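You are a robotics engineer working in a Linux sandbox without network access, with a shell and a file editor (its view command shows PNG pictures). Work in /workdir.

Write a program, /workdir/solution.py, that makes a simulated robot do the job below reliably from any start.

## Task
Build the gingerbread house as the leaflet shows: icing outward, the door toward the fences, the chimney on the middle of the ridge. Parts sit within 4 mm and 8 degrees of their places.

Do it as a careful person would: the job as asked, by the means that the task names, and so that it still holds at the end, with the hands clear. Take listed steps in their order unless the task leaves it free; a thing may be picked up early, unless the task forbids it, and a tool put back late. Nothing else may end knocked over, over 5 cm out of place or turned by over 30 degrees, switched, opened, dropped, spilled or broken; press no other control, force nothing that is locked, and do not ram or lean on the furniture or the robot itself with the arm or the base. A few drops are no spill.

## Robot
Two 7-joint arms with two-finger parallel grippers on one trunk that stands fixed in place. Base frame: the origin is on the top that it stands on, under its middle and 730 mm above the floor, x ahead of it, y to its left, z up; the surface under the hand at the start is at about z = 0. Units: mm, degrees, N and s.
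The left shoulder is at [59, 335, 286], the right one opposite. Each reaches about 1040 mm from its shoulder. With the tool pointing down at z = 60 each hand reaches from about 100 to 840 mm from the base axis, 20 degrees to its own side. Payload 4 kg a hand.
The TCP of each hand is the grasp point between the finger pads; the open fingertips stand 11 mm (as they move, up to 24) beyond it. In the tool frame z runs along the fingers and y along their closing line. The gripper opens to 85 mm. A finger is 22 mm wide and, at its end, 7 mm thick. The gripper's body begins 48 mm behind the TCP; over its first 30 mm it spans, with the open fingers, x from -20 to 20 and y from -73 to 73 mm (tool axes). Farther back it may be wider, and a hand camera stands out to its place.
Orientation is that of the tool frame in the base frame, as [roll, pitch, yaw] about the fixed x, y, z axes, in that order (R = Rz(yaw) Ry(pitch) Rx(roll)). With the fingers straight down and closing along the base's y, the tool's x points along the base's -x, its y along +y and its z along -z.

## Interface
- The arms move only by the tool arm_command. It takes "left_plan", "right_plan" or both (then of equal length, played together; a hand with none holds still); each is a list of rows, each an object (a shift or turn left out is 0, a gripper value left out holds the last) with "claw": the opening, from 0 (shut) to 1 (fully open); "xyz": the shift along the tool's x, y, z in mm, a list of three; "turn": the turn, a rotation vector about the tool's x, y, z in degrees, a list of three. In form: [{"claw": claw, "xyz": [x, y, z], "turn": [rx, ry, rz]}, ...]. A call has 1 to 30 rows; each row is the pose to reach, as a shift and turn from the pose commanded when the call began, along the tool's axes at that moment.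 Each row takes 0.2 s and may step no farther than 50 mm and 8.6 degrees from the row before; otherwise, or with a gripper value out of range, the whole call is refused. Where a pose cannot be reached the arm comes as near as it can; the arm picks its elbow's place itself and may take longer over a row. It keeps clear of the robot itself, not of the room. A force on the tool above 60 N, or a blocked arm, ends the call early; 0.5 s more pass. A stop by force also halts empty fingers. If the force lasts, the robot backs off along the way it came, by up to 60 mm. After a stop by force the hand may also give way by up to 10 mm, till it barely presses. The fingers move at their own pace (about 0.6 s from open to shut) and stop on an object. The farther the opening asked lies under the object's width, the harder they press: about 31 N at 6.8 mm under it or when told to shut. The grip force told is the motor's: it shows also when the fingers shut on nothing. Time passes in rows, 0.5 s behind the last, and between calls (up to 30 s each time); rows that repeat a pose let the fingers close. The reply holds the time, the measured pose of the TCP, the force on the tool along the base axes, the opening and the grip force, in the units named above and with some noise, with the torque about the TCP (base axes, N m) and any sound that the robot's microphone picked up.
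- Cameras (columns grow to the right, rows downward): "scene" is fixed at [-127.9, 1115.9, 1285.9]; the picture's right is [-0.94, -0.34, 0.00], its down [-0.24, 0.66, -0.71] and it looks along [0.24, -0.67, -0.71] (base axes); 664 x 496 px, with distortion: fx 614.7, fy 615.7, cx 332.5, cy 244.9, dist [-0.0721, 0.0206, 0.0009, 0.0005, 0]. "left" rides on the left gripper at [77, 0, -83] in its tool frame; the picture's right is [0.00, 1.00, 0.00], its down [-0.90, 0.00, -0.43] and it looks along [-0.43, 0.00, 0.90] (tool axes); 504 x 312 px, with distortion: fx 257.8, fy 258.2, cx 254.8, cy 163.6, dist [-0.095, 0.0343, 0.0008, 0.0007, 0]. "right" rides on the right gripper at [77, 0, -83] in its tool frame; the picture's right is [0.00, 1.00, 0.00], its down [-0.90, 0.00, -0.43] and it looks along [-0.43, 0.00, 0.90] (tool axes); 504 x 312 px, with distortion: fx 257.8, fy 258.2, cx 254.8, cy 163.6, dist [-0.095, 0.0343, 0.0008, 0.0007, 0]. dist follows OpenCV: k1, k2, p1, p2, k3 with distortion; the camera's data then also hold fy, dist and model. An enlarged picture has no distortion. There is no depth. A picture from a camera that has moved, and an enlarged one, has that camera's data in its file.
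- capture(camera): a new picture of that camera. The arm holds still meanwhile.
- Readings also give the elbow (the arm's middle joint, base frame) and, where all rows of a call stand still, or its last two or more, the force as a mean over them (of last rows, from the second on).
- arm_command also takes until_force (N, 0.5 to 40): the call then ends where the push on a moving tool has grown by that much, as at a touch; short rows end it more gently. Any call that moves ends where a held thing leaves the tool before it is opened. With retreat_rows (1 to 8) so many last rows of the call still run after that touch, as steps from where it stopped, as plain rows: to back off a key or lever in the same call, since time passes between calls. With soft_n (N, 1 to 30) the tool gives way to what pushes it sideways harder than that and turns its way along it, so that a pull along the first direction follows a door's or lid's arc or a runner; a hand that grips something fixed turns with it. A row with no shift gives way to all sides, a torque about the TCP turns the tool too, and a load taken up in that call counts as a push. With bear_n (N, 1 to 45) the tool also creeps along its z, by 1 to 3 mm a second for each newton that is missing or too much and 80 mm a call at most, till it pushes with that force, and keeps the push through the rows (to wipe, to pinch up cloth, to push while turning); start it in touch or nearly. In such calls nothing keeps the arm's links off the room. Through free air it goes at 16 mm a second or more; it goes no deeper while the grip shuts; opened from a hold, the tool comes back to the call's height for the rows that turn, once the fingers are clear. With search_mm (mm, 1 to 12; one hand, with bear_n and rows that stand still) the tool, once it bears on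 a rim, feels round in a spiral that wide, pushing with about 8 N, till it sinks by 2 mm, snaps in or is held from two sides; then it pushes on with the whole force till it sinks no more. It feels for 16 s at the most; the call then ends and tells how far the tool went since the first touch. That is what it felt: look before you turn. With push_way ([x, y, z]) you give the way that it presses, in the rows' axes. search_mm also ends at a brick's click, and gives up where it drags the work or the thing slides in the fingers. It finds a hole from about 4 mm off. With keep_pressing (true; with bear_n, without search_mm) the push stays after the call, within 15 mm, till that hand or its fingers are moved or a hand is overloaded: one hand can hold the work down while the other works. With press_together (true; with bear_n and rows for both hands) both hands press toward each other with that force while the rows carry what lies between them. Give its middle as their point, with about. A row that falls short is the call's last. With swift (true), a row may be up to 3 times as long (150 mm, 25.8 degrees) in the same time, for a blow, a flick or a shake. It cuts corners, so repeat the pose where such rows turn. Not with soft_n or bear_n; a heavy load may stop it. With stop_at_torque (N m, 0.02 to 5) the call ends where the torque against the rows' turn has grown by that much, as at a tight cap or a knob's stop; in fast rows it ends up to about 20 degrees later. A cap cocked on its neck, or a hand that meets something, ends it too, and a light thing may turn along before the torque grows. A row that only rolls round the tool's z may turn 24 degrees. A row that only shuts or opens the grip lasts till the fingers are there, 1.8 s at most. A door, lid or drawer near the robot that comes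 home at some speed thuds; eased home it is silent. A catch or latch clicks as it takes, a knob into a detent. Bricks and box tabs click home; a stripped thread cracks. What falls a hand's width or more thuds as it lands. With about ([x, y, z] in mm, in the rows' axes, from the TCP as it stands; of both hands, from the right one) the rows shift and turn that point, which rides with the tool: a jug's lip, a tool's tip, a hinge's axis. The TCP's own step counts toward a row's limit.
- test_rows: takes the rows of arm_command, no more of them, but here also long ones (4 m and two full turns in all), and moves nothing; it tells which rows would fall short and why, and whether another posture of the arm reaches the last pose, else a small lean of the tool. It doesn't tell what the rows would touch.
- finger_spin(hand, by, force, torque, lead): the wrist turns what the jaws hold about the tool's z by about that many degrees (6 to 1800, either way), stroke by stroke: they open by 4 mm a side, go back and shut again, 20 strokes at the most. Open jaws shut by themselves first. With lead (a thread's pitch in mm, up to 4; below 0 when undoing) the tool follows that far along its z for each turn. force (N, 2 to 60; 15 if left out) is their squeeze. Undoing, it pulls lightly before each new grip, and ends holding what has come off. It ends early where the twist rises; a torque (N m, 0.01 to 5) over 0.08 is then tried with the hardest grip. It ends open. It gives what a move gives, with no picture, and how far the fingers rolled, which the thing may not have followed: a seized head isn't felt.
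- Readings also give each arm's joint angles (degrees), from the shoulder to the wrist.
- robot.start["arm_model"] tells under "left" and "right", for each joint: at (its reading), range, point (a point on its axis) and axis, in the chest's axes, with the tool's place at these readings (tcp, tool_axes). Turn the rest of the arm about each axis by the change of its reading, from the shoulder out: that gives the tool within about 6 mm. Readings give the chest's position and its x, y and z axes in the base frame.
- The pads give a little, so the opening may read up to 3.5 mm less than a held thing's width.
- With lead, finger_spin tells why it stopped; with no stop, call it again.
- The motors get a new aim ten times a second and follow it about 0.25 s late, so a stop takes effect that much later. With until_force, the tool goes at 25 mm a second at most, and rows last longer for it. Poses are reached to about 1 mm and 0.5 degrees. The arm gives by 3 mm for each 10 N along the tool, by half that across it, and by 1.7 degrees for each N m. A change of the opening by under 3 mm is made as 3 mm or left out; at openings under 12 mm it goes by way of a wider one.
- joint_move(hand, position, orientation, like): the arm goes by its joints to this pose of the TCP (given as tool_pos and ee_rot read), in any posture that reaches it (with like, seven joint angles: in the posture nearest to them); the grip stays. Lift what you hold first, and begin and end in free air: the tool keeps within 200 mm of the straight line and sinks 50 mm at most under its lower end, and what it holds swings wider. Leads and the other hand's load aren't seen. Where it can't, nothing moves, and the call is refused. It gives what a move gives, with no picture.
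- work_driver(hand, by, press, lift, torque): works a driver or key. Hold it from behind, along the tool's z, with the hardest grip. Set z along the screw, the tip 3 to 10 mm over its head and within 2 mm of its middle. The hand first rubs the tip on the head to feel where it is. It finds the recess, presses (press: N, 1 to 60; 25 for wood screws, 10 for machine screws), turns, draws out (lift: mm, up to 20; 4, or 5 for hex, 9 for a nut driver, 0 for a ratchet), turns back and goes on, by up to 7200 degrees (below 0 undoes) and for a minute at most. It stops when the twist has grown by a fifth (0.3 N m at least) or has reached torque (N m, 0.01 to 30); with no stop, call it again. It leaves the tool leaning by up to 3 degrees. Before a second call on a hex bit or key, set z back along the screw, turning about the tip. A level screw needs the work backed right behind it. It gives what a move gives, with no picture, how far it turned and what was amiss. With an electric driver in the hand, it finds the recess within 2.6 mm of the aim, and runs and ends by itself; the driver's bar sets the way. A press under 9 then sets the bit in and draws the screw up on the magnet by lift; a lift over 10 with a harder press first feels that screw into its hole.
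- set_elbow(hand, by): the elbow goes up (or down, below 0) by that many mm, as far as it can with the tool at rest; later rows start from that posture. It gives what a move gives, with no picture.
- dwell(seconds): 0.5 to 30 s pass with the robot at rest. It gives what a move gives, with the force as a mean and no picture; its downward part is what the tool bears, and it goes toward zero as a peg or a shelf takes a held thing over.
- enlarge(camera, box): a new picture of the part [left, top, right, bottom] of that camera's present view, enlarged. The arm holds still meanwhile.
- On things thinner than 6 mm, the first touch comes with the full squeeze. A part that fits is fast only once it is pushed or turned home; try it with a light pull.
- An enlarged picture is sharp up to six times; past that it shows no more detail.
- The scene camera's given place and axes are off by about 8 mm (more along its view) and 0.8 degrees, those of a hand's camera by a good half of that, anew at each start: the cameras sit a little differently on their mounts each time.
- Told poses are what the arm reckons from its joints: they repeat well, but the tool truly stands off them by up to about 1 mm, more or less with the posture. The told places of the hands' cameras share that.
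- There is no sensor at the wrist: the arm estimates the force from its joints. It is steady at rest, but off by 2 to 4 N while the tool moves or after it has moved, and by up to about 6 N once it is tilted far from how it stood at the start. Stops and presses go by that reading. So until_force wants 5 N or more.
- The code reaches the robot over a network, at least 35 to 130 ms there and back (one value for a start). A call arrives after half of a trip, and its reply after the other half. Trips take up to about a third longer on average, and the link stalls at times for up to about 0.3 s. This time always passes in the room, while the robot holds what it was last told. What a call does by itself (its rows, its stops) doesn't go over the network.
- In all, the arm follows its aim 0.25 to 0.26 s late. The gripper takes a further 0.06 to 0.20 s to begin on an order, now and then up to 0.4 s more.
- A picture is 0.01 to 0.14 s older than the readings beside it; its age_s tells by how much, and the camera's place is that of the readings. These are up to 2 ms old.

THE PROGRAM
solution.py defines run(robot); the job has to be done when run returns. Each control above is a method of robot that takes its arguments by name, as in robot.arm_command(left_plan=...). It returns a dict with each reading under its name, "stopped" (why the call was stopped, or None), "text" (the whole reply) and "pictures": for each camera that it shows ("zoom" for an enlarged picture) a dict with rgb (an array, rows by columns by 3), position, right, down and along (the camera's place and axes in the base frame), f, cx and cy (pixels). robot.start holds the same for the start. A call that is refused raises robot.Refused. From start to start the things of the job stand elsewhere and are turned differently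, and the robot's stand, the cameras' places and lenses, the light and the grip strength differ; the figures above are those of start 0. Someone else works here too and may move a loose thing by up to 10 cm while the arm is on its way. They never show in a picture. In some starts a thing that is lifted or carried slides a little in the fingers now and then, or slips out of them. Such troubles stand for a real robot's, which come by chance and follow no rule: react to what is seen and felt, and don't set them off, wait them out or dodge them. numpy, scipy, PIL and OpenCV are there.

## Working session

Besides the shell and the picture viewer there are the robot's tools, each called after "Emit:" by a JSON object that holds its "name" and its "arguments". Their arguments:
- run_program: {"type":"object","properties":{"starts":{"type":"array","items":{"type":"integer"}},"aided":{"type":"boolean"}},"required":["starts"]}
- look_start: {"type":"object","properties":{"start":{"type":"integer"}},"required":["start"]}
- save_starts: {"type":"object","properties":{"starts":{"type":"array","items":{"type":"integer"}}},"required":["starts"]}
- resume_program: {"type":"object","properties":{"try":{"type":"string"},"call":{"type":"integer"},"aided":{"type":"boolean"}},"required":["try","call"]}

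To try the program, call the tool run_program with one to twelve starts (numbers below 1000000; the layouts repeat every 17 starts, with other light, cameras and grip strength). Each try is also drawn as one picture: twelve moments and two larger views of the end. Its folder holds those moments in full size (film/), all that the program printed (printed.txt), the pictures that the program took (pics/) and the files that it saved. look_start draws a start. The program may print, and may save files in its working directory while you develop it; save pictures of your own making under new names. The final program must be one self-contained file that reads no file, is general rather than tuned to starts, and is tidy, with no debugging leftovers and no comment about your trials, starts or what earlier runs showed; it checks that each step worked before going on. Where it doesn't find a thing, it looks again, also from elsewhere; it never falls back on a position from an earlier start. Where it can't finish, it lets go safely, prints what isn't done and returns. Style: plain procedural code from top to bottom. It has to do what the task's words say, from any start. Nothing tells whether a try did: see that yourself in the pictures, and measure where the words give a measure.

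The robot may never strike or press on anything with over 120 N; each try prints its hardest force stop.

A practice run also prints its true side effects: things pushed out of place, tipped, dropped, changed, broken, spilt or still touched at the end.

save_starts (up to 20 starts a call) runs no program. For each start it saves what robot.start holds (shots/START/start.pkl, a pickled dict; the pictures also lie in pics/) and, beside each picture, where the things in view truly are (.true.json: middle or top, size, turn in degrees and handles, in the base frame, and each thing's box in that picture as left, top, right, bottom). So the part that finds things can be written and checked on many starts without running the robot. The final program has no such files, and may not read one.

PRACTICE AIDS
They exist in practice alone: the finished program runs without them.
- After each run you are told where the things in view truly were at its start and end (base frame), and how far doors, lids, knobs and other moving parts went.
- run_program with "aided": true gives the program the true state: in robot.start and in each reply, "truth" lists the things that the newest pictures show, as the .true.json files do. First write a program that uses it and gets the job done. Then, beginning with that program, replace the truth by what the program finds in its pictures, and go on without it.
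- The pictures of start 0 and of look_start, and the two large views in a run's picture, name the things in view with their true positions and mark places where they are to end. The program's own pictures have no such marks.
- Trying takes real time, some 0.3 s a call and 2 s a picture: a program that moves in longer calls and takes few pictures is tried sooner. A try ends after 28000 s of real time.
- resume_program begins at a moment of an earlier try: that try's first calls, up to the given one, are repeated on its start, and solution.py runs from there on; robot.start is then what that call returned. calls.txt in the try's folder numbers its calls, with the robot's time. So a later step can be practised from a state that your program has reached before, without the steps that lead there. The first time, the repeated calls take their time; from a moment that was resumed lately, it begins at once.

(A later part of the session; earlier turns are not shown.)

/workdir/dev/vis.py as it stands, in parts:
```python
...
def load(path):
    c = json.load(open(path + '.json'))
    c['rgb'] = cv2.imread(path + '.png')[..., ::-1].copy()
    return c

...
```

```bash
cd /workdir; for s in 1 5 11; do echo == $s; cat runs/008_start$s/log.txt | cut -c1-230; done; cat dev/vis.py dev/mont.py
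```

```text
== 1
0.9 [212.0, 300.0, 677.0] [13.3, 21.9, -24.7, 82.9, 9.2, 77.1, 141.5]
2.7 [243.9, -389.9, 659.9] [-16.3, 27.8, -29.8, 83.7, 14.1, 72.2, 164.9]
over left [365.   0. 335.] [ 0.1  -0.2  -0.32 -0.   -0.    0.1 ] elbow [246.0, 248.8, 654.0] [25.2, 29.3, -28.3, 67.5, 2.9, 94.8, 128.6] 318
cal left [245. -30. 224.] [-0.11  0.1   0.61 -0.18  0.2   0.01] elbow [98.9, 222.1, 691.1] [72.7, 16.0, -11.9, 111.4, 36.4, 55.8, 74.3] 257
cal left [332. -61. 231.] [-0.3  -0.04 -0.25  0.2  -0.29 -0.06] elbow [175.1, 130.0, 637.9] [61.4, 33.2, 4.1, 76.1, 4.3, 80.5, 31.1] 209
cal left [314. -30. 252.] [0.66 0.2  0.36 0.1  0.2  0.11] elbow [107.0, 190.0, 679.9] [73.9, 20.2, 24.1, 93.7, -6.0, 65.9, -49.0] 122
cal left [332. -31. 243.] [-0.04 -0.32  0.28 -0.25 -0.26 -0.09] elbow [96.8, 153.0, 666.1] [80.3, 24.8, 41.2, 92.5, -18.8, 68.2, -114.9] 48
top left [263. 240. 339.] [0.32 0.8  0.19 0.2  0.2  0.13] elbow [55.0, 508.1, 667.0] [86.4, -25.4, 32.6, 116.2, 20.6, 81.5, -58.3] 148
side left [302. 181. 299.] [ 0.08 -0.96  0.1  -0.06 -0.07 -0.13] elbow [185.9, 409.9, 679.1] [143.8, -21.5, 73.5, 113.3, 34.6, 84.6, 50.1] 255
side left [299. 206. 292.] [-0.26 -0.25  0.7   0.    0.   -0.2 ] elbow [226.9, 472.9, 644.9] [137.3, -32.1, 52.5, 124.5, 45.0, 87.3, 62.4] 279
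chim left [440. 298. 211.] [-0.15  0.51 -0.72 -0.27  0.06  0.16] elbow [349.0, 400.2, 584.2] [163.4, -45.5, 129.5, 82.8, 32.9, 100.0, -5.4] 197
chim left [411. 431. 211.] [ 11.49 -42.85   6.48   3.54  -5.59 -22.17] elbow [243.1, 487.1, 631.1] [135.4, -35.4, 138.6, 90.0, 9.1, 84.1, -32.4] 155
roof left [257. 142. 230.] [-3.51  3.6  -0.59 -0.22 -0.18 -0.63] elbow [92.9, 315.9, 704.9] [176.5, -5.1, 126.2, 119.7, 11.3, 63.5, -140.4] 41
roof left [363. 180. 207.] [-0.21  0.2  -1.    0.42  0.3   0.24] elbow [388.0, 458.1, 515.9] [156.7, -57.6, 100.2, 92.2, 29.5, 95.5, -62.3] 165
over right [365.   0. 335.] [ 0.2   0.6  -0.22 -0.1  -0.    0.02] elbow [271.1, -264.9, 644.0] [18.9, 32.2, -41.8, 66.9, 9.6, 95.6, 122.9] 42
cal right [245. -30. 224.] [-0.51 -0.3   0.31  0.09 -0.1  -0.06] elbow [108.2, -274.1, 700.0] [54.4, 10.5, -30.4, 120.5, 40.0, 54.8, 70.7] 103
cal right [332.   1. 231.] [ 0.4   0.24 -0.65 -0.2   0.29  0.14] elbow [199.9, -192.0, 658.0] [46.2, 28.0, -13.5, 86.4, 12.4, 76.9, 27.4] 148
cal right [314. -30. 252.] [-0.24 -0.4   0.36  0.3  -0.2   0.02] elbow [120.9, -257.0, 696.0] [53.6, 13.0, 2.3, 102.4, 2.5, 62.1, -52.4] 234
cal right [332. -29. 243.] [-0.54  0.32 -0.12 -0.    0.   -0.3 ] elbow [125.0, -228.0, 689.0] [60.3, 16.4, 17.3, 100.1, -6.8, 63.5, -120.9] 307
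top right [ 263. -300.  339.] [ 1.62 -1.1   0.39 -0.3   0.1   0.16] elbow [-33.0, -487.0, 664.8] [57.6, -26.0, 25.1, 117.7, 15.9, 79.5, -35.9] 193
side right [ 302. -241.  299.] [ 0.38  0.86  0.5  -0.02 -0.14 -0.17] elbow [90.9, -428.0, 694.0] [103.0, -14.7, 50.2, 118.2, 28.1, 77.3, 67.9] 97
side right [ 299. -266.  292.] [-0.46  0.25  0.1   0.24  0.12  0.17] elbow [121.2, -525.9, 652.9] [105.5, -29.8, 38.6, 128.6, 40.3, 78.9, 80.0] 68
lamp right [ 267. -274.  215.] [ 0.3   0.21 -0.29 -0.    0.16  0.08] elbow [58.8, -182.1, 680.0] [93.7, 19.8, 57.0, 124.1, 13.7, 67.6, 47.3] 153
wg right [ 350. -278.  279.] [ 0.14 -0.39 -0.31 -0.14 -0.28 -0.05] elbow [119.0, -538.1, 646.9] [104.1, -31.5, 40.9, 136.0, 55.1, 70.8, 83.2] 63
== 5
0.9 [123.0, 319.0, 701.9] [14.9, 9.1, -24.7, 88.5, 3.8, 83.2, 140.2]
3.1 [196.9, -364.0, 682.0] [-11.3, 20.0, -29.2, 89.9, 10.1, 72.7, 160.6]
over left [365.   0. 335.] [-0.4  -0.2  -0.02  0.   -0.1   0.1 ] elbow [244.0, 247.2, 654.9] [25.9, 29.0, -27.2, 67.5, 2.4, 94.8, 128.9] 318
cal left [195. -30. 224.] [-0.11  0.8   0.01 -0.09  0.1  -0.24] elbow [82.0, 220.9, 692.0] [81.4, 15.5, -10.9, 112.2, 35.0, 58.6, 68.1] 251
cal left [282. -61. 231.] [-0.1  -0.44  0.45  0.   -0.1   0.08] elbow [147.0, 137.0, 650.0] [67.2, 30.1, 5.5, 81.5, 2.8, 78.7, 27.0] 205
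cal left [264. -30. 252.] [ 0.26  0.1   0.36 -0.    0.2   0.2 ] elbow [85.1, 208.0, 687.9] [81.2, 16.8, 24.6, 98.4, -4.5, 64.5, -56.0] 116
cal left [282. -31. 243.] [ 0.46 -0.12 -0.52  0.26 -0.25  0.  ] elbow [73.8, 173.9, 677.1] [87.5, 21.2, 41.1, 97.6, -16.0, 66.1, -122.0] 42
top left [213. 240. 339.] [ 0.32  1.1  -0.71 -0.2   0.3  -0.03] elbow [97.9, 548.9, 642.9] [98.3, -32.2, 26.2, 119.5, 21.5, 87.7, -76.0] 138
side left [252. 181. 299.] [ 0.38 -0.16  0.1   0.09 -0.2  -0.23] elbow [257.1, 416.2, 647.0] [154.0, -31.5, 62.6, 117.0, 36.4, 94.5, 29.3] 247
side left [249. 206. 292.] [ 0.04 -0.05 -0.1  -0.35 -0.13 -0.05] elbow [263.1, 454.0, 633.0] [146.9, -35.1, 45.3, 127.5, 40.6, 94.1, 47.2] 268
over right [365.   0. 335.] [ 0.7  -0.   -0.42 -0.19  0.2  -0.05] elbow [267.9, -262.0, 645.1] [19.8, 31.9, -39.8, 66.8, 8.6, 95.7, 123.7] 42
cal right [195. -30. 224.] [ 0.39  0.7  -0.29 -0.   -0.2  -0.2 ] elbow [96.1, -267.9, 701.2] [64.8, 10.2, -29.2, 121.0, 37.9, 58.5, 63.4] 111
cal right [282.   1. 231.] [ 0.3  -0.16 -0.35  0.3   0.    0.1 ] elbow [169.9, -198.9, 670.1] [51.9, 24.1, -12.0, 92.3, 10.3, 74.5, 23.1] 153
cal right [264. -30. 252.] [-0.04 -0.1   0.36  0.    0.1  -0.  ] elbow [99.9, -271.2, 701.1] [59.8, 9.7, 2.0, 106.7, 2.9, 61.9, -59.0] 240
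cal right [282. -29. 243.] [ 0.36  0.32 -0.12 -0.31  0.05 -0.1 ] elbow [103.2, -248.1, 695.9] [65.8, 12.4, 16.1, 105.3, -5.0, 62.1, -127.9] 313
top right [ 213. -300.  339.] [-0.58 -0.4  -0.91  0.3   0.    0.04] elbow [-13.0, -559.0, 630.9] [70.9, -35.2, 20.1, 121.3, 18.1, 87.0, -53.9] 198
side right [ 252. -241.  299.] [ 0.38 -0.34 -0.3  -0.2   0.08 -0.06] elbow [190.9, -481.1, 655.9] [128.8, -29.1, 49.4, 122.2, 33.0, 91.1, 41.1] 105
side right [ 249. -266.  292.] [ 0.34  0.15  0.2   0.14 -0.16  0.17] elbow [239.1, -526.0, 612.9] [131.0, -39.5, 32.9, 131.5, 37.8, 96.5, 53.3] 80
== 11
2.0 [181.0, 380.1, 686.1] [-19.6, 18.7, -36.3, 91.2, 11.4, 73.8, 161.6]
3.3 [194.1, -340.2, 685.0] [-1.7, 19.1, -34.0, 96.4, 11.4, 67.9, 144.8]
over left [365.   0. 335.] [ 0.   -0.5   0.08  0.    0.1  -0.  ] elbow [265.0, 261.9, 647.0] [20.0, 31.5, -39.0, 67.0, 8.0, 95.4, 124.2] 318
cal left [195.  20. 224.] [ 0.09  0.7  -0.29  0.   -0.1   0.1 ] elbow [96.3, 261.1, 699.0] [66.8, 11.1, -27.2, 119.6, 37.7, 58.7, 63.7] 250
cal left [282. -11. 231.] [ 0.2  -0.24  0.25  0.2   0.1   0.02] elbow [170.3, 188.9, 667.0] [54.0, 25.3, -10.3, 90.1, 9.7, 75.7, 23.0] 207
cal left [264.  20. 252.] [ 0.36 -0.6  -0.14  0.   -0.1   0.  ] elbow [101.1, 263.0, 698.8] [62.5, 10.7, 4.1, 105.4, 2.6, 62.0, -59.6] 119
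cal left [282.  19. 243.] [-0.34  0.58 -0.02 -0.08  0.12  0.1 ] elbow [102.0, 241.1, 695.1] [68.1, 13.3, 18.2, 104.4, -6.1, 62.2, -127.6] 47
top left [213. 290. 339.] [ 0.72  0.6  -1.11 -0.1   0.1  -0.21] elbow [-0.9, 557.0, 635.0] [73.6, -34.2, 20.4, 121.1, 18.2, 86.6, -56.2] 157
side left [252. 231. 299.] [-0.42 -0.36  0.1   0.11 -0.34 -0.16] elbow [191.0, 470.9, 660.0] [130.8, -27.9, 50.6, 121.7, 32.9, 90.4, 40.4] 253
side left [249. 256. 292.] [ 0.44  0.35  0.   -0.24  0.12  0.23] elbow [239.0, 515.9, 617.9] [132.5, -38.3, 34.8, 130.8, 38.0, 95.4, 52.8] 277
over right [365.   0. 335.] [ 1.2   0.8  -1.62 -0.19  0.2  -0.15] elbow [269.7, -262.2, 644.2] [19.6, 32.1, -40.2, 66.8, 8.9, 95.6, 123.4] 42
cal right [195.  20. 224.] [-0.21 -0.4   0.01 -0.09 -0.   -0.04] elbow [100.9, -225.8, 691.0] [71.4, 15.8, -23.4, 113.2, 38.2, 60.8, 64.2] 109
cal right [282.  51. 231.] [ 0.   -0.16  0.05  0.2  -0.2  -0.06] elbow [172.2, -157.9, 654.0] [58.5, 29.2, -7.5, 83.4, 8.7, 78.1, 22.0] 155
cal right [264.  20. 252.] [-0.34  0.2   0.06 -0.1   0.1   0.09] elbow [103.0, -226.9, 692.0] [70.2, 15.2, 10.5, 99.6, 0.3, 63.9, -60.1] 244
cal right [282.  21. 243.] [ 0.26  0.12  0.08  0.1   0.02 -0.1 ] elbow [97.0, -201.9, 684.8] [76.4, 18.0, 26.0, 98.8, -10.0, 64.3, -127.3] 317
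top right [ 213. -250.  339.] [ 0.82 -0.5   0.39 -0.1  -0.2   0.09] elbow [40.0, -537.9, 651.1] [83.0, -30.0, 20.8, 119.7, 18.2, 85.2, -65.4] 219
side right [ 252. -191.  299.] [-0.82  0.56  0.3  -0.26  0.16 -0.19] elbow [169.9, -422.9, 681.0] [136.5, -20.8, 59.6, 117.7, 30.2, 85.9, 43.9] 112
side right [ 249. -216.  292.] [ 0.94 -0.15 -0.1   0.45  0.16  0.35] elbow [231.0, -476.1, 641.9] [137.7, -32.9, 42.1, 128.2, 39.3, 90.5, 53.4] 91
import json, cv2, numpy as np
from scipy.spatial.transform import Rotation as Rot
from scipy.optimize import least_squares
from scipy.ndimage import map_coordinates

def load(path):
    c = json.load(open(path + '.json'))
    c['rgb'] = cv2.imread(path + '.png')[..., ::-1].copy()
    return c

def cam(c, d=np.zeros(6)):
    A = np.array([c['right'], c['down'], c['along']], float).T
    U, _, V = np.linalg.svd(A); A = U @ V
    return np.array(c['position'], float) + A @ d[:3], A @ Rot.from_rotvec(d[3:], degrees=True).as_matrix()

def proj(c, P, d=np.zeros(6)):
    p, A = cam(c, d)
    v = (np.asarray(P, float) - p) @ A
    x, y = v[..., 0] / v[..., 2], v[..., 1] / v[..., 2]
    if 'dist' in c:
        k1, k2, p1, p2, k3 = c['dist']
        r2 = x * x + y * y
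        k = 1 + k1 * r2 + k2 * r2 * r2 + k3 * r2 ** 3
        x, y = x * k + 2 * p1 * x * y + p2 * (r2 + 2 * x * x), y * k + p1 * (r2 + 2 * y * y) + 2 * p2 * x * y
    return np.stack([c['f'] * x + c['cx'], c.get('fy', c['f']) * y + c['cy']], -1)

def rect(c, o, ex, ey, xs, ys, d=np.zeros(6)):
    X, Y = np.meshgrid(xs, ys)
    P = np.array(o, float) + X[..., None] * np.array(ex, float) + Y[..., None] * np.array(ey, float)
    uv = proj(c, P, d).astype(np.float32)
    return cv2.remap(c['rgb'], uv[..., 0], uv[..., 1], cv2.INTER_CUBIC)
import sys, cv2, numpy as np
# usage: mont.py out cols scale rot files...
out, cols, sc, rot = sys.argv[1], int(sys.argv[2]), float(sys.argv[3]), int(sys.argv[4])
ims=[]
for f in sys.argv[5:]:
    im=cv2.imread(f)
    if rot: im=im[::-1,::-1].copy()
    im=cv2.resize(im,None,fx=sc,fy=sc,interpolation=cv2.INTER_CUBIC if sc>1 else cv2.INTER_AREA)
    cv2.putText(im,f.split('/')[-1][:-4],(3,12),0,0.45,(0,255,0),1)
    ims.append(im)
h=max(i.shape[0] for i in ims); w=max(i.shape[1] for i in ims)
rows=(len(ims)+cols-1)//cols
M=np.zeros((rows*h,cols*w,3),np.uint8)
for k,i in enumerate(ims): M[k//cols*h:k//cols*h+i.shape[0],k%cols*w:k%cols*w+i.shape[1]]=i
cv2.imwrite(out,M)
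```

```bash
cd /workdir; for s in 1 5 11; do echo == $s; cat runs/008_start$s/printed.txt | cut -c1-300; cat runs/008_start$s/calls.txt | cut -c1-200 | grep -n -i -E "forearm|block" ; done; head -c 1500 runs/008_start5/calls.txt; ls runs/008_start5 runs/008_start5/film
```

```text
== 1
   stopped stopped in row 12 (left hand): the arm was blocked (forearm on something outside); the commanded pose is now the measured one
== 5
   stopped stopped in row 5 (right hand): the arm was blocked (forearm on something outside); the commanded pose is now the measured one
== 11
   stopped stopped in row 4 (right hand): the arm was blocked (forearm on something outside); the commanded pose is now the measured one
1 0.9 s set_elbow
2 3.1 s set_elbow
3 5.6 s arm_command
4 7.2 s arm_command
5 7.2 s capture
6 9.6 s arm_command
7 9.6 s capture
8 13.2 s arm_command
9 13.2 s capture
10 16.8 s arm_command
11 16.8 s capture
12 20.0 s arm_command
13 20.1 s capture
14 23.2 s arm_command
15 23.3 s capture
16 28.0 s arm_command
17 28.1 s capture
18 30.1 s arm_command
19 30.1 s capture
20 32.4 s arm_command
21 35.4 s arm_command
22 35.4 s capture
23 37.9 s arm_command
24 37.9 s capture
25 41.5 s arm_command
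26 41.5 s capture
27 45.1 s arm_command
28 45.2 s capture
29 48.3 s arm_command
30 48.4 s capture
31 51.5 s arm_command
32 51.6 s capture
33 56.2 s arm_command
34 56.2 s capture
35 58.2 s arm_command
36 58.2 s capture
37 60.6 s arm_command
runs/008_start5:
calls.txt
film
film.png
log.txt
pics
printed.txt
solution.py
views.pkl

runs/008_start5/film:
00_0s.png
01_6s.png
02_13s.png
03_13s.png
04_20s.png
05_28s.png
06_35s.png
07_41s.png
08_48s.png
09_48s.png
10_56s.png
11_61s.png
```

```bash
cd /workdir; python3 dev/mont.py /tmp/m.png 2 1 0 runs/008_start5/film/11_61s.png runs/008_start11/film/11*.png runs/008_start1/film/04*.png runs/008_start1/film/05*.png; ls runs/008_start1/film; sed -n 18,30p runs/008_start1/calls.txt
```

```text
00_0s.png
01_5s.png
02_20s.png
03_28s.png
04_40s.png
05_48s.png
06_61s.png
07_67s.png
08_80s.png
09_87s.png
10_101s.png
11_101s.png
18 29.6 s arm_command
19 29.6 s capture
20 34.2 s arm_command
21 34.2 s capture
22 34.3 s enlarge
23 37.1 s arm_command
24 37.1 s capture
25 37.2 s enlarge
26 40.4 s arm_command
27 40.5 s capture
28 40.5 s enlarge
29 44.1 s arm_command
30 44.1 s capture
```

View /tmp/m.png

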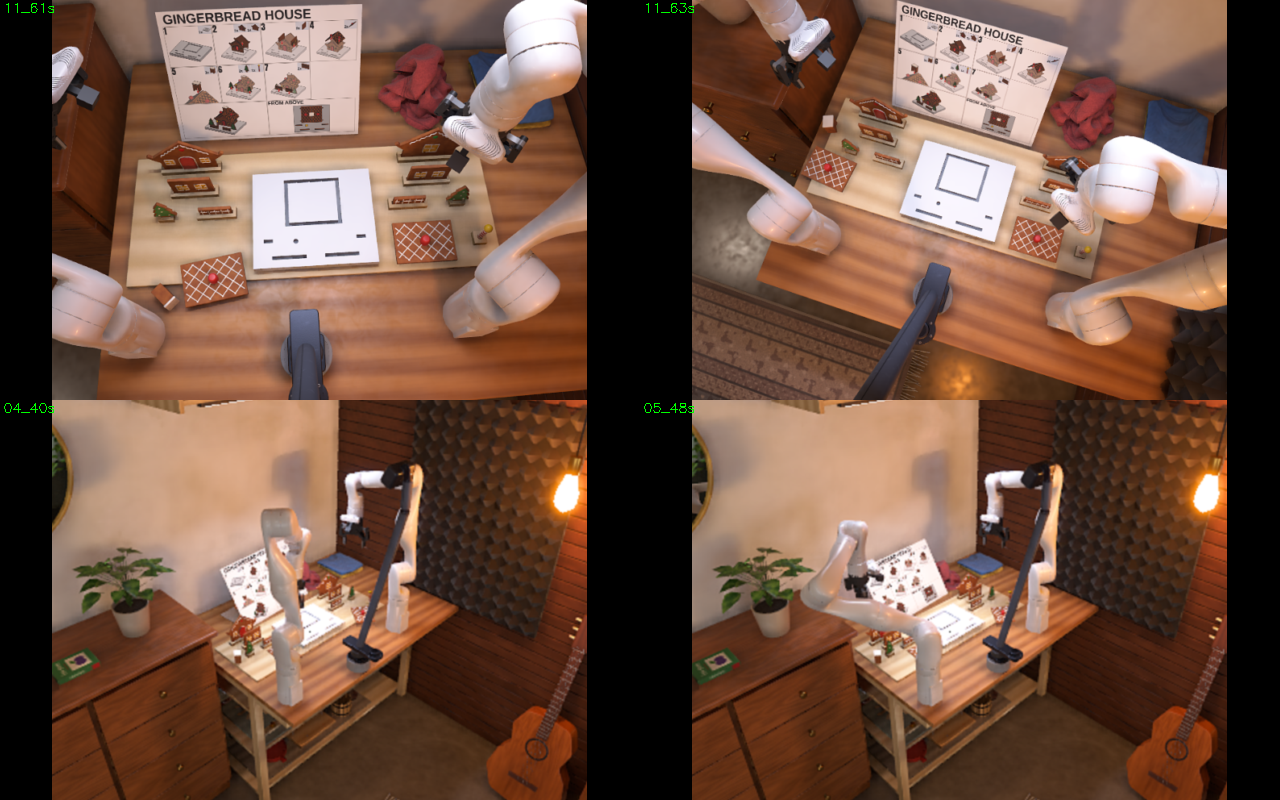

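```bash
cd /workdir; python3 -c "
import pickle, numpy as np
s=pickle.load(open('shots/0/start.pkl','rb'))
print(s.keys())
m=s['arm_model']
for h in m:
    print(h)
    if isinstance(m[h],dict):
        for k,v in m[h].items():
            if isinstance(v,list) and isinstance(v[0],dict):
                for j in v: print('  ',j)
            else: print(' ',k,v)
    else: print(m[h])
for n in range(17):
    s=pickle.load(open(f'shots/{n}/start.pkl','rb'))
    print(n,s['chest position'],s['left_tool_pos'],s['right_tool_pos'],np.round(s['pictures']['scene']['position']), s['arm_model']['left']['joints'][1]['point'] if 'joints' in s['arm_model']['left'] else '')
"
```

```text
dict_keys(['stopped', 'text', 't', 'left_tool_pos', 'left_ee_rot', 'left_ft_force', 'left_torque', 'left_opening', 'left_grasp_force', 'left_joint angles', 'left_elbow', 'right_tool_pos', 'right_ee_rot', 'right_ft_force', 'right_torque', 'right_opening', 'right_grasp_force', 'right_joint angles', 'right_elbow', 'chest position', 'chest axes', 'pictures', 'arm_model'])
left
  at [-5.77, 21.15, -43.48, 91.2, 14.98, 73.67, 139.98]
  range [[-175.0, 175.0], [-126.0, 126.0], [-175.0, 175.0], [2.0, 145.0], [-175.0, 175.0], [-117.0, 117.0], [-175.0, 175.0]]
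  point [[60.0, 330.0, -128.3], [59.5, 335.3, 0.0], [134.3, 349.3, 196.2], [206.2, 351.9, 394.0], [355.8, 218.3, 337.0], [433.5, 152.8, 307.2], [433.4, 152.7, 139.7]]
  axis [[0.0, 0.0, -1.0], [-0.1006, 0.9949, 0.0], [0.359, 0.0363, 0.9326], [0.5655, 0.7865, -0.2482], [0.7349, -0.6171, -0.2813], [0.643, 0.7658, -0.0002], [-0.0003, -0.0001, -1.0]]
  slides [False, False, False, False, False, False, False]
  tcp [433.4, 152.6, -2.3]
  tool_axes [[-1.0, -0.0001, 0.0003], [-0.0001, 1.0, -0.0001], [-0.0003, -0.0001, -1.0]]
right
  at [-24.02, 34.0, -63.63, 85.58, 30.67, 79.44, 138.61]
  range [[-175.0, 175.0], [-126.0, 126.0], [-175.0, 175.0], [2.0, 145.0], [-175.0, 175.0], [-117.0, 117.0], [-175.0, 175.0]]
  point [[60.0, -330.0, -128.3], [57.8, -334.9, 0.0], [162.7, -388.6, 174.4], [267.0, -432.0, 352.0], [417.7, -292.2, 316.9], [495.8, -223.4, 297.5], [495.7, -223.3, 130.0]]
  axis [[0.0, 0.0, 1.0], [0.407, 0.9134, 0.0], [-0.5108, 0.2276, -0.829], [-0.4976, 0.7081, 0.501], [-0.7383, -0.6489, 0.1838], [-0.6602, 0.7511, -0.0005], [0.0, 0.0007, 1.0]]
  slides [False, False, False, False, False, False, False]
  tcp [495.7, -223.4, -12.0]
  tool_axes [[-1.0, 0.0012, 0.0], [0.0012, 1.0, -0.0007], [0.0, -0.0007, -1.0]]
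0 [-0.0, 0.2, 285.8] [433.3, 152.4, 283.6] [495.6, -223.6, 273.5] [-128. 1116. 1286.] 
1 [0.1, 0.0, 285.8] [447.7, 104.2, 298.9] [532.3, -306.4, 255.2] [-1023.  1250.  1328.] 
2 [-0.2, 0.0, 285.7] [423.5, 178.6, 278.6] [411.6, -204.8, 337.7] [-424. 1133. 1137.] 
3 [0.0, 0.0, 285.7] [432.1, 156.4, 351.7] [406.5, -214.7, 355.5] [ -66. -409.  903.] 
4 [-0.1, -0.0, 285.8] [429.1, 165.3, 311.6] [494.9, -222.5, 268.0] [-417. 1176. 1040.] 
5 [-0.1, 0.1, 285.8] [358.6, 114.2, 355.7] [478.3, -257.8, 280.5] [-81.  -7. 982.] 
6 [0.0, 0.2, 285.8] [428.9, 166.2, 346.3] [483.9, -248.0, 304.6] [-459. 1456. 1551.] 
7 [0.0, 0.0, 285.6] [366.9, 83.6, 357.6] [472.9, -268.4, 312.8] [-35. 962. 850.] 
8 [0.1, -0.1, 285.8] [434.6, 150.7, 265.8] [407.5, -212.1, 345.1] [  8. 110. 988.] 
9 [0.2, 0.1, 285.8] [366.7, 85.5, 344.5] [470.1, -273.0, 268.7] [-396. 1076. 1190.] 
10 [-0.1, 0.0, 285.6] [435.8, 144.9, 273.6] [465.2, -280.1, 328.5] [-505. 1054. 1183.] 
11 [-0.2, 0.2, 285.7] [466.8, 278.5, 290.0] [429.1, -166.6, 258.0] [  15.  -56. 1053.] 
12 [-0.1, -0.2, 285.7] [438.3, 138.7, 308.8] [462.7, -284.7, 297.6] [  32. -463.  894.] 
13 [-0.0, -0.0, 285.7] [366.5, 84.2, 327.9] [383.1, -254.7, 348.8] [ -21. -119. 1027.] 
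14 [-0.1, -0.1, 285.8] [423.6, 178.3, 306.8] [438.8, -134.9, 340.9] [-100.  -27. 1012.] 
15 [0.1, 0.2, 285.8] [446.2, 111.7, 276.7] [471.0, -271.9, 266.5] [ 98. 805. 436.] 
16 [-0.1, -0.2, 285.8] [424.7, 177.0, 271.2] [414.4, -199.7, 330.9] [ -14.   88. 1037.] 
```

```bash
cd /workdir; cat > /tmp/fk.py <<'E'
import pickle, numpy as np
from scipy.spatial.transform import Rotation as Rot
s=pickle.load(open('shots/0/start.pkl','rb'))
def fk(h,q):
    m=s['arm_model'][h]; R=np.eye(3); t=np.array(s['chest position'],float); pts=[];ax=[]
    for a,p,u,qi in zip(m['at'],m['point'],m['axis'],q):
        p=np.array(p);u=np.array(u);u=u/np.linalg.norm(u)
        pts.append(R@p+t); ax.append(R@u)
        Q=Rot.from_rotvec(u*(qi-a),degrees=True).as_matrix()
        t=t+R@(p-Q@p); R=R@Q
    return R@np.array(m['tcp'])+t, R@np.array(m['tool_axes']).T, np.array(pts), np.array(ax)
np.set_printoptions(precision=1,suppress=True)
if __name__=='__main__':
  for h,q in [('left',[135.4, -35.4, 138.6, 90.0, 9.1, 84.1, -32.4]),('left',[163.4, -45.5, 129.5, 82.8, 32.9, 100.0, -5.4]),('right',[131.0, -39.5, 32.9, 131.5, 37.8, 96.5, 53.3]),('left',[0]*7),('right',[0]*7),('left',[0,20,0,90,0,70,90]),('right',[0,20,0,90,0,70,90])]:
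    p,R,pts,ax=fk(h,q); print(h,q,p,Rot.from_matrix(R).as_euler('xyz',degrees=True)); print(np.c_[pts,ax])
E
python3 /tmp/fk.py; python3 - <<'E'
import pickle
v=pickle.load(open('/workdir/runs/008_start1/views.pkl','rb'))
for x in v:
    if x['tag']=='chim': print(x['reading'])
E
```

```text
left [135.4, -35.4, 138.6, 90.0, 9.1, 84.1, -32.4] [422.7 387.6 216.9] [178.3  25.1  33.9]
[[ 60.  330.2 157.5   0.    0.   -1. ]
 [ 63.7 326.4 285.8   0.7  -0.7   0. ]
 [155.  407.4 457.2   0.4   0.4   0.8]
 [242.7 487.2 631.2  -0.1   0.9  -0.4]
 [431.1 472.8 543.1   0.9  -0.   -0.4]
 [526.4 468.2 497.1  -0.1   1.   -0.2]
 [470.3 424.5 345.4  -0.3  -0.3  -0.9]]
left [163.4, -45.5, 129.5, 82.8, 32.9, 100.0, -5.4] [439.3 298.4 209.7] [179.7  31.4 -33. ]
[[ 60.  330.2 157.5   0.    0.   -1. ]
 [ 61.5 325.1 285.8   0.3  -1.    0. ]
 [207.1 361.8 433.2   0.7   0.2   0.7]
 [348.8 399.8 584.2   0.3   0.8  -0.6]
 [498.5 273.8 512.2   0.7  -0.6  -0.4]
 [575.5 212.  473.8   0.6   0.8  -0.1]
 [501.7 258.7 330.9  -0.4   0.3  -0.9]]
right [131.0, -39.5, 32.9, 131.5, 37.8, 96.5, 53.3] [ 249.9 -266.   292.2] [179.8  21.7 160.1]
[[  60.  -329.8  157.5    0.     0.     1. ]
 [  64.1 -326.3  285.8   -0.8   -0.7    0. ]
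 [ 156.6 -423.1  448.2   -0.4    0.5   -0.8]
 [ 238.7 -525.6  612.7   -0.9   -0.2    0.3]
 [ 172.9 -328.8  591.7    0.3   -1.     0.1]
 [ 142.3 -228.2  579.9   -0.9   -0.3   -0.3]
 [ 200.4 -248.6  424.2   -0.3    0.1    0.9]]
left [0, 0, 0, 0, 0, 0, 0] [  60.   328.9 1330.3] [ -0.  -0. 180.]
[[  60.   330.2  157.5    0.     0.    -1. ]
 [  60.   335.5  285.8   -0.     1.     0. ]
 [  60.   341.9  496.1    0.    -0.     1. ]
 [  60.   335.5  706.5   -0.     1.     0. ]
 [  59.9  329.2  914.9    0.    -0.     1. ]
 [  59.9  329.  1020.8   -0.     1.     0. ]
 [  59.9  328.9 1188.3    0.    -0.     1. ]]
right [0, 0, 0, 0, 0, 0, 0] [  59.9 -328.4 1330.4] [ -0.   0. 180.]
[[  60.  -329.8  157.5    0.     0.     1. ]
 [  60.  -335.2  285.8   -0.     1.     0. ]
 [  60.  -341.5  496.2   -0.    -0.    -1. ]
 [  60.  -335.2  706.6    0.     1.    -0. ]
 [  60.  -328.8  915.    -0.    -0.    -1. ]
 [  60.  -328.6 1020.9    0.     1.     0. ]
 [  59.9 -328.4 1188.4    0.     0.    -1. ]]
left [0, 20, 0, 90, 0, 70, 90] [499.3 329.  264.2] [180.  -0. -90.]
[[ 60.  330.2 157.5   0.    0.   -1. ]
 [ 60.  335.5 285.8  -0.    1.    0. ]
 [131.9 341.9 483.5   0.3   0.    0.9]
 [203.9 335.5 681.2  -0.    1.    0. ]
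 [399.7 329.2 609.9   0.9   0.   -0.3]
 [499.2 329.  573.7  -0.    1.    0. ]
 [499.3 328.9 406.2  -0.   -0.   -1. ]]
right [0, 20, 0, 90, 0, 70, 90] [ 499.4 -328.5  264.2] [180.   0.  90.]
[[  60.  -329.8  157.5    0.     0.     1. ]
 [  60.  -335.2  285.8   -0.     1.     0. ]
 [ 132.  -341.5  483.5   -0.3   -0.    -0.9]
 [ 203.9 -335.2  681.2    0.     1.    -0. ]
 [ 399.8 -328.8  609.9   -0.9    0.     0.3]
 [ 499.3 -328.7  573.7    0.     1.    -0. ]
 [ 499.4 -328.4  406.2   -0.     0.     1. ]]
{'stopped': None, 't': 34.2, 'left_tool_pos': [439.4, 298.2, 209.8], 'left_ee_rot': [179.7, 31.4, -33.0], 'left_ft_force': [0.1, 0.1, 1.9], 'left_mean force': [0.4, -0.01, 1.93], 'left_torque': [-0.26, -0.22, -0.14], 'left_opening': 85.2, 'left_grasp_force': 0.2, 'left_joint angles': [163.4, -45.5, 129.5, 82.8, 32.9, 100.0, -5.4], 'left_elbow': [349.0, 400.2, 584.2], 'right_tool_pos': [380.4, -380.4, 300.0], 'right_ee_rot': [179.9, -0.2, 110.0], 'right_ft_force': [1.7, -0.4, -0.1], 'right_mean force': [1.77, -0.31, 0.04], 'right_torque': [0.13, 0.22, -0.06], 'right_opening': 85.2, 'right_grasp_force': 0.1, 'right_joint angles': [-25.0, 4.1, -16.7, 103.9, 1.0, 72.2, 118.0], 'right_elbow': [83.1, -347.0, 705.9], "left joints allow a turn about the tool's z of": [200.0, -180.0], 'chest position': [0.1, 0.0, 285.8], 'chest axes': [[1.0, 0.0, 0.0], [0.0, 1.0, 0.0], [0.0, 0.0, 1.0]], 'truth': [{'name': 'door gable', 'centre': [470.0, 240.0, 76.0], 'size': [169.0, 10.0, 128.0], 'yaw': -90.0, 'tilt': 0, 'foot_top_z': [12.0, 140.0]}, {'name': 'window gable', 'centre': [472.0, -300.0, 76.0], 'size': [169.0, 7.0, 128.0], 'yaw': -90.0, 'tilt': 0, 'foot_top_z': [12.0, 140.0]}, {'name': 'gingerbread wall', 'centre': [412.0, 230.0, 49.0], 'size': [90.0, 7.0, 73.0], 'yaw': -90.0, 'tilt': 0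, 'foot_top_z': [12.0, 85.0]}, {'name': 'gingerbread wall', 'centre': [412.0, -290.0, 49.0], 'size': [90.0, 7.0, 73.0], 'yaw': -90.0, 'tilt': 0, 'foot_top_z': [12.0, 85.0]}, {'name': 'gingerbread fir', 'centre': [357.0, 290.0, 53.0], 'size': [52.0, 7.0, 82.0], 'yaw': -90.0, 'tilt': 0, 'foot_top_z': [12.0, 94.0]}, {'name': 'gingerbread fir', 'centre': [357.0, -350.0, 53.0], 'size': [52.0, 7.0, 82.0], 'yaw': -90.0, 'tilt': 0, 'foot_top_z': [12.0, 94.0]}, {'name': 'gingerbread fence', 'centre': [357.0, 180.0, 32.0], 'size': [70.0, 7.0, 40.0], 'yaw': -90.0, 'tilt': 0, 'foot_top_z': [12.0, 52.0]}, {'name': 'gingerbread fence', 'centre': [357.0, -240.0, 32.0], 'size': [70.0, 7.0, 40.0], 'yaw': -90.0, 'tilt': 0, 'foot_top_z': [12.0, 52.0]}, {'name': 'gingerbread roof', 'centre': [260.0, 180.0, 25.0], 'size': [91.0, 130.0, 25.0], 'yaw': 85.0, 'tilt': 0, 'foot_top_z': [12.0, 37.0]}, {'name': 'gingerbread roof', 'centre': [222.0, -282.0, 25.0], 'size': [91.0, 130.0, 25.0], 'yaw': -125.0, 'tilt': 0, 'foot_top_z': [12.0, 37.0]}, {'name': 'gingerbread chimney', 'centre': [359.0, 350.0, 36.0], 'size': [35.0, 29.0, 47.0], 'yaw': -33.0, 'tilt': 0, 'foot_top_z': [12.0, 59.0]}, {'name': 'candy lamp', 'centre': [267.0, -385.0, 50.0], 'size': [17.0, 17.0, 76.0], 'yaw': -90.0, 'tilt': 0, 'foot_top_z': [12.0, 88.0]}, {'name': 'slotted base', 'centre': [332.0, -30.0, 23.0], 'size': [260.0, 215.0, 22.0], 'yaw': -90.0, 'tilt': 0, 'foot_top_z': [12.0, 34.0]}, {'name': 'cork coaster', 'centre': [578.0, 590.0, -15.0], 'size': [92.0, 92.0, 7.0], 'yaw': -90.0, 'tilt': 0, 'foot_top_z': [-19.0, -12.0]}, {'name': 'pastry board', 'centre': [357.0, -30.0, 13.0], 'size': [800.0, 300.0, 26.0], 'yaw': -90.0, 'tilt': 0, 'foot_top_z': [0.0, 26.0]}, {'name': 'gingerbread leaflet', 'centre': [638.0, -24.0, 133.0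], 'size': [420.0, 193.0, 265.0], 'yaw': -85.0, 'tilt': 0, 'foot_top_z': [0.0, 265.0]}]}
{'stopped': None, 't': 34.2, 'left_tool_pos': [439.4, 298.2, 209.8], 'left_ee_rot': [179.7, 31.4, -33.0], 'left_ft_force': [0.1, 0.1, 1.9], 'left_mean force': [0.4, -0.01, 1.93], 'left_torque': [-0.26, -0.22, -0.14], 'left_opening': 85.2, 'left_grasp_force': 0.2, 'left_joint angles': [163.4, -45.5, 129.5, 82.8, 32.9, 100.0, -5.4], 'left_elbow': [349.0, 400.2, 584.2], 'right_tool_pos': [380.4, -380.4, 300.0], 'right_ee_rot': [179.9, -0.2, 110.0], 'right_ft_force': [1.7, -0.4, -0.1], 'right_mean force': [1.77, -0.31, 0.04], 'right_torque': [0.13, 0.22, -0.06], 'right_opening': 85.2, 'right_grasp_force': 0.1, 'right_joint angles': [-25.0, 4.1, -16.7, 103.9, 1.0, 72.2, 118.0], 'right_elbow': [83.1, -347.0, 705.9], "left joints allow a turn about the tool's z of": [200.0, -180.0], 'chest position': [0.1, 0.0, 285.8], 'chest axes': [[1.0, 0.0, 0.0], [0.0, 1.0, 0.0], [0.0, 0.0, 1.0]], 'truth': [{'name': 'door gable', 'centre': [470.0, 240.0, 76.0], 'size': [169.0, 10.0, 128.0], 'yaw': -90.0, 'tilt': 0, 'foot_top_z': [12.0, 140.0]}, {'name': 'window gable', 'centre': [472.0, -300.0, 76.0], 'size': [169.0, 7.0, 128.0], 'yaw': -90.0, 'tilt': 0, 'foot_top_z': [12.0, 140.0]}, {'name': 'gingerbread wall', 'centre': [412.0, 230.0, 49.0], 'size': [90.0, 7.0, 73.0], 'yaw': -90.0, 'tilt': 0, 'foot_top_z': [12.0, 85.0]}, {'name': 'gingerbread wall', 'centre': [412.0, -290.0, 49.0], 'size': [90.0, 7.0, 73.0], 'yaw': -90.0, 'tilt': 0, 'foot_top_z': [12.0, 85.0]}, {'name': 'gingerbread fir', 'centre': [357.0, 290.0, 53.0], 'size': [52.0, 7.0, 82.0], 'yaw': -90.0, 'tilt': 0, 'foot_top_z': [12.0, 94.0]}, {'name': 'gingerbread fir', 'centre': [357.0, -350.0, 53.0], 'size': [52.0, 7.0, 82.0], 'yaw': -90.0, 'tilt':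 0, 'foot_top_z': [12.0, 94.0]}, {'name': 'gingerbread fence', 'centre': [357.0, 180.0, 32.0], 'size': [70.0, 7.0, 40.0], 'yaw': -90.0, 'tilt': 0, 'foot_top_z': [12.0, 52.0]}, {'name': 'gingerbread fence', 'centre': [357.0, -240.0, 32.0], 'size': [70.0, 7.0, 40.0], 'yaw': -90.0, 'tilt': 0, 'foot_top_z': [12.0, 52.0]}, {'name': 'gingerbread roof', 'centre': [260.0, 180.0, 25.0], 'size': [91.0, 130.0, 25.0], 'yaw': 85.0, 'tilt': 0, 'foot_top_z': [12.0, 37.0]}, {'name': 'gingerbread roof', 'centre': [222.0, -282.0, 25.0], 'size': [91.0, 130.0, 25.0], 'yaw': -125.0, 'tilt': 0, 'foot_top_z': [12.0, 37.0]}, {'name': 'gingerbread chimney', 'centre': [359.0, 350.0, 36.0], 'size': [35.0, 29.0, 47.0], 'yaw': -33.0, 'tilt': 0, 'foot_top_z': [12.0, 59.0]}, {'name': 'candy lamp', 'centre': [267.0, -385.0, 50.0], 'size': [17.0, 17.0, 76.0], 'yaw': -90.0, 'tilt': 0, 'foot_top_z': [12.0, 88.0]}, {'name': 'slotted base', 'centre': [332.0, -30.0, 23.0], 'size': [260.0, 215.0, 22.0], 'yaw': -90.0, 'tilt': 0, 'foot_top_z': [12.0, 34.0]}, {'name': 'cork coaster', 'centre': [578.0, 590.0, -15.0], 'size': [92.0, 92.0, 7.0], 'yaw': -90.0, 'tilt': 0, 'foot_top_z': [-19.0, -12.0]}, {'name': 'pastry board', 'centre': [357.0, -30.0, 13.0], 'size': [800.0, 300.0, 26.0], 'yaw': -90.0, 'tilt': 0, 'foot_top_z': [0.0, 26.0]}, {'name': 'gingerbread leaflet', 'centre': [638.0, -24.0, 133.0], 'size': [420.0, 193.0, 265.0], 'yaw': -85.0, 'tilt': 0, 'foot_top_z': [0.0, 265.0]}]}
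{'stopped': 'stopped in row 12 (left hand): the arm was blocked (forearm on something outside); the commanded pose is now the measured one', 't': 37.1, 'left_tool_pos': [422.8, 387.7, 217.0], 'left_ee_rot': [178.3, 25.1, 34.0], 'left_ft_force': [2.1, -6.1, 2.8], 'left_torque': [0.2, -0.12, 0.03], 'left_opening': 84.9, 'left_grasp_force': 0.0, 'left_joint angles': [135.4, -35.4, 138.6, 90.0, 9.1, 84.1, -32.4], 'left_elbow': [243.1, 487.1, 631.1], 'right_tool_pos': [380.4, -380.2, 300.0], 'right_ee_rot': [179.9, -0.2, 110.0], 'right_ft_force': [1.6, -0.5, 0.1], 'right_torque': [0.14, 0.2, -0.07], 'right_opening': 85.2, 'right_grasp_force': 0.1, 'right_joint angles': [-24.9, 4.1, -16.7, 103.9, 1.0, 72.2, 117.9], 'right_elbow': [83.1, -347.0, 705.9], "left joints allow a turn about the tool's z of": [260.0, -160.0], 'the left forearm leant on something, up to 27 N': '', 'chest position': [0.1, 0.0, 285.8], 'chest axes': [[1.0, 0.0001, 0.0], [-0.0001, 1.0, 0.0001], [0.0, -0.0001, 1.0]], 'stops so far': 1, 'stopped in row 12 (left hand)': 'the arm was blocked (forearm on something outside); the commanded pose is now the measured one', 'truth': [{'name': 'door gable', 'centre': [470.0, 240.0, 76.0], 'size': [169.0, 10.0, 128.0], 'yaw': -90.0, 'tilt': 0, 'foot_top_z': [12.0, 140.0]}, {'name': 'window gable', 'centre': [472.0, -300.0, 76.0], 'size': [169.0, 7.0, 128.0], 'yaw': -90.0, 'tilt': 0, 'foot_top_z': [12.0, 140.0]}, {'name': 'gingerbread wall', 'centre': [412.0, 230.0, 49.0], 'size': [90.0, 7.0, 73.0], 'yaw': -90.0, 'tilt': 0, 'foot_top_z': [12.0, 85.0]}, {'name': 'gingerbread wall', 'centre': [412.0, -290.0, 49.0], 'size': [90.0, 7.0, 73.0], 'yaw': -90.0, 'tilt': 0, 'foot_top_z': [12.0, 85.0]}, {'name': 'gingerbread fir', 'centre': [357.0, 290.0, 53.0], 'size': [52.0, 7.0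, 82.0], 'yaw': -90.0, 'tilt': 0, 'foot_top_z': [12.0, 94.0]}, {'name': 'gingerbread fir', 'centre': [357.0, -350.0, 53.0], 'size': [52.0, 7.0, 82.0], 'yaw': -90.0, 'tilt': 0, 'foot_top_z': [12.0, 94.0]}, {'name': 'gingerbread fence', 'centre': [357.0, 180.0, 32.0], 'size': [70.0, 7.0, 40.0], 'yaw': -90.0, 'tilt': 0, 'foot_top_z': [12.0, 52.0]}, {'name': 'gingerbread fence', 'centre': [357.0, -240.0, 32.0], 'size': [70.0, 7.0, 40.0], 'yaw': -90.0, 'tilt': 0, 'foot_top_z': [12.0, 52.0]}, {'name': 'gingerbread roof', 'centre': [260.0, 180.0, 25.0], 'size': [91.0, 130.0, 25.0], 'yaw': 85.0, 'tilt': 0, 'foot_top_z': [12.0, 37.0]}, {'name': 'gingerbread roof', 'centre': [222.0, -282.0, 25.0], 'size': [91.0, 130.0, 25.0], 'yaw': -125.0, 'tilt': 0, 'foot_top_z': [12.0, 37.0]}, {'name': 'gingerbread chimney', 'centre': [359.0, 350.0, 36.0], 'size': [35.0, 29.0, 47.0], 'yaw': -33.0, 'tilt': 0, 'foot_top_z': [12.0, 59.0]}, {'name': 'candy lamp', 'centre': [267.0, -385.0, 50.0], 'size': [17.0, 17.0, 76.0], 'yaw': -90.0, 'tilt': 0, 'foot_top_z': [12.0, 88.0]}, {'name': 'cork coaster', 'centre': [578.0, 590.0, -15.0], 'size': [92.0, 92.0, 7.0], 'yaw': -90.0, 'tilt': 0, 'foot_top_z': [-19.0, -12.0]}, {'name': 'spider plant', 'centre': [590.0, 644.0, 376.0], 'size': [372.0, 372.0, 321.0], 'yaw': -92.0, 'tilt': 0, 'foot_top_z': [215.0, 536.0]}, {'name': 'top right linen drawer', 'centre': [512.0, 705.0, 46.0], 'handles': [[334.0, 705.0, 69.0]], 'moves': 'slides', 'axis': [-1.0, 0.0, 0.0], 'now': 0.0, 'shut_open': [0.0, 304.0]}, {'name': 'red t-shirt', 'centre': [669.0, -317.0, 31.0], 'corners': [[772.0, -334.0, 24.0], [643.0, -210.0, 9.0], [548.0, -304.0, 6.0], [629.0, -400.0, 5.0]], 'top_z': 103.0, 'own_corners': [[646.0, -346.0, 1.0], [654.0, -282.0, 1.0], [646.0, -230.0, 6.0], [707.0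, -356.0, 1.0]], 'lies_open': 0.19, 'neck': [681.0, -296.0, 58.0]}]}
{'stopped': 'stopped in row 12 (left hand): the arm was blocked (forearm on something outside); the commanded pose is now the measured one', 't': 37.1, 'left_tool_pos': [422.8, 387.7, 217.0], 'left_ee_rot': [178.3, 25.1, 34.0], 'left_ft_force': [2.1, -6.1, 2.8], 'left_torque': [0.2, -0.12, 0.03], 'left_opening': 84.9, 'left_grasp_force': 0.0, 'left_joint angles': [135.4, -35.4, 138.6, 90.0, 9.1, 84.1, -32.4], 'left_elbow': [243.1, 487.1, 631.1], 'right_tool_pos': [380.4, -380.2, 300.0], 'right_ee_rot': [179.9, -0.2, 110.0], 'right_ft_force': [1.6, -0.5, 0.1], 'right_torque': [0.14, 0.2, -0.07], 'right_opening': 85.2, 'right_grasp_force': 0.1, 'right_joint angles': [-24.9, 4.1, -16.7, 103.9, 1.0, 72.2, 117.9], 'right_elbow': [83.1, -347.0, 705.9], "left joints allow a turn about the tool's z of": [260.0, -160.0], 'the left forearm leant on something, up to 27 N': '', 'chest position': [0.1, 0.0, 285.8], 'chest axes': [[1.0, 0.0001, 0.0], [-0.0001, 1.0, 0.0001], [0.0, -0.0001, 1.0]], 'stops so far': 1, 'stopped in row 12 (left hand)': 'the arm was blocked (forearm on something outside); the commanded pose is now the measured one', 'truth': [{'name': 'door gable', 'centre': [470.0, 240.0, 76.0], 'size': [169.0, 10.0, 128.0], 'yaw': -90.0, 'tilt': 0, 'foot_top_z': [12.0, 140.0]}, {'name': 'window gable', 'centre': [472.0, -300.0, 76.0], 'size': [169.0, 7.0, 128.0], 'yaw': -90.0, 'tilt': 0, 'foot_top_z': [12.0, 140.0]}, {'name': 'gingerbread wall', 'centre': [412.0, 230.0, 49.0], 'size': [90.0, 7.0, 73.0], 'yaw': -90.0, 'tilt': 0, 'foot_top_z': [12.0, 85.0]}, {'name': 'gingerbread wall', 'centre': [412.0, -290.0, 49.0], 'size': [90.0, 7.0, 73.0], 'yaw': -90.0, 'tilt': 0, 'foot_top_z': [12.0, 85.0]}, {'name':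 'gingerbread fir', 'centre': [357.0, 290.0, 53.0], 'size': [52.0, 7.0, 82.0], 'yaw': -90.0, 'tilt': 0, 'foot_top_z': [12.0, 94.0]}, {'name': 'gingerbread fir', 'centre': [357.0, -350.0, 53.0], 'size': [52.0, 7.0, 82.0], 'yaw': -90.0, 'tilt': 0, 'foot_top_z': [12.0, 94.0]}, {'name': 'gingerbread fence', 'centre': [357.0, 180.0, 32.0], 'size': [70.0, 7.0, 40.0], 'yaw': -90.0, 'tilt': 0, 'foot_top_z': [12.0, 52.0]}, {'name': 'gingerbread fence', 'centre': [357.0, -240.0, 32.0], 'size': [70.0, 7.0, 40.0], 'yaw': -90.0, 'tilt': 0, 'foot_top_z': [12.0, 52.0]}, {'name': 'gingerbread roof', 'centre': [260.0, 180.0, 25.0], 'size': [91.0, 130.0, 25.0], 'yaw': 85.0, 'tilt': 0, 'foot_top_z': [12.0, 37.0]}, {'name': 'gingerbread roof', 'centre': [222.0, -282.0, 25.0], 'size': [91.0, 130.0, 25.0], 'yaw': -125.0, 'tilt': 0, 'foot_top_z': [12.0, 37.0]}, {'name': 'gingerbread chimney', 'centre': [359.0, 350.0, 36.0], 'size': [35.0, 29.0, 47.0], 'yaw': -33.0, 'tilt': 0, 'foot_top_z': [12.0, 59.0]}, {'name': 'candy lamp', 'centre': [267.0, -385.0, 50.0], 'size': [17.0, 17.0, 76.0], 'yaw': -90.0, 'tilt': 0, 'foot_top_z': [12.0, 88.0]}, {'name': 'cork coaster', 'centre': [578.0, 590.0, -15.0], 'size': [92.0, 92.0, 7.0], 'yaw': -90.0, 'tilt': 0, 'foot_top_z': [-19.0, -12.0]}, {'name': 'spider plant', 'centre': [590.0, 644.0, 376.0], 'size': [372.0, 372.0, 321.0], 'yaw': -92.0, 'tilt': 0, 'foot_top_z': [215.0, 536.0]}, {'name': 'top right linen drawer', 'centre': [512.0, 705.0, 46.0], 'handles': [[334.0, 705.0, 69.0]], 'moves': 'slides', 'axis': [-1.0, 0.0, 0.0], 'now': 0.0, 'shut_open': [0.0, 304.0]}, {'name': 'red t-shirt', 'centre': [669.0, -317.0, 31.0], 'corners': [[772.0, -334.0, 24.0], [643.0, -210.0, 9.0], [548.0, -304.0, 6.0], [629.0, -400.0, 5.0]], 'top_z': 103.0, 'own_corners': [[646.0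, -346.0, 1.0], [654.0, -282.0, 1.0], [646.0, -230.0, 6.0], [707.0, -356.0, 1.0]], 'lies_open': 0.19, 'neck': [681.0, -296.0, 58.0]}]}
```

```bash
cd /workdir; python3 - <<'E'
import json,glob,collections,pickle
d=collections.defaultdict(set)
def add(L,n):
    for t in L:
        if 'gingerbread' in t['name'] and 'leaflet' not in t['name'] or 'gable' in t['name'] or t['name'] in('candy lamp','slotted base','pastry board') or 'drawer' in t['name']: continue
        d[t['name']].add((tuple(int(x) for x in t.get('centre',[0])),tuple(int(x) for x in t.get('size',[0]))))
for n in range(17):
    for f in glob.glob(f'shots/{n}/pics/*.true.json'):
        j=json.load(open(f)); add(j if isinstance(j,list) else j.get('things',j),n)
for k,v in d.items():
    v=sorted(v)
    import numpy as np
    c=np.array([x[0] for x in v]); 
    if c.shape[1]==3 and c[:,2].max()>-100: print(k,len(v),c.min(0),c.max(0),v[0][1])
E
```

```text
gingerbread leaflet 17 [568 -37 133] [666 108 133] (420, 193, 265)
red t-shirt 4 [ 619 -317   31] [ 669 -267   31] (0,)
folded blue t-shirt 2 [ 633 -566   31] [ 658 -564   31] (189, 229, 21)
```

```bash
cd /workdir; python3 - <<'E'
import pickle,cv2,numpy as np
ims=[]
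for s in (0,1):
    v=pickle.load(open(f'runs/008_start{s}/views.pkl','rb'))
    for i,x in enumerate(v):
        if x['tag'] in('chim','roof','lamp','wg') and 'dist' not in x['pic']:
            im=x['pic']['rgb'][::-1,::-1,::-1].copy(); im=cv2.resize(im,(480,298)); cv2.putText(im,f"{s}:{i} {x['tag']}",(3,12),0,.45,(0,255,0),1); ims.append(im)
print(len(ims))
ims+= [ims[0]*0]*(-len(ims)%3)
cv2.imwrite('/tmp/m.png',np.vstack([np.hstack(ims[i:i+3]) for i in range(0,len(ims),3)]))
E
```

```text
12
```

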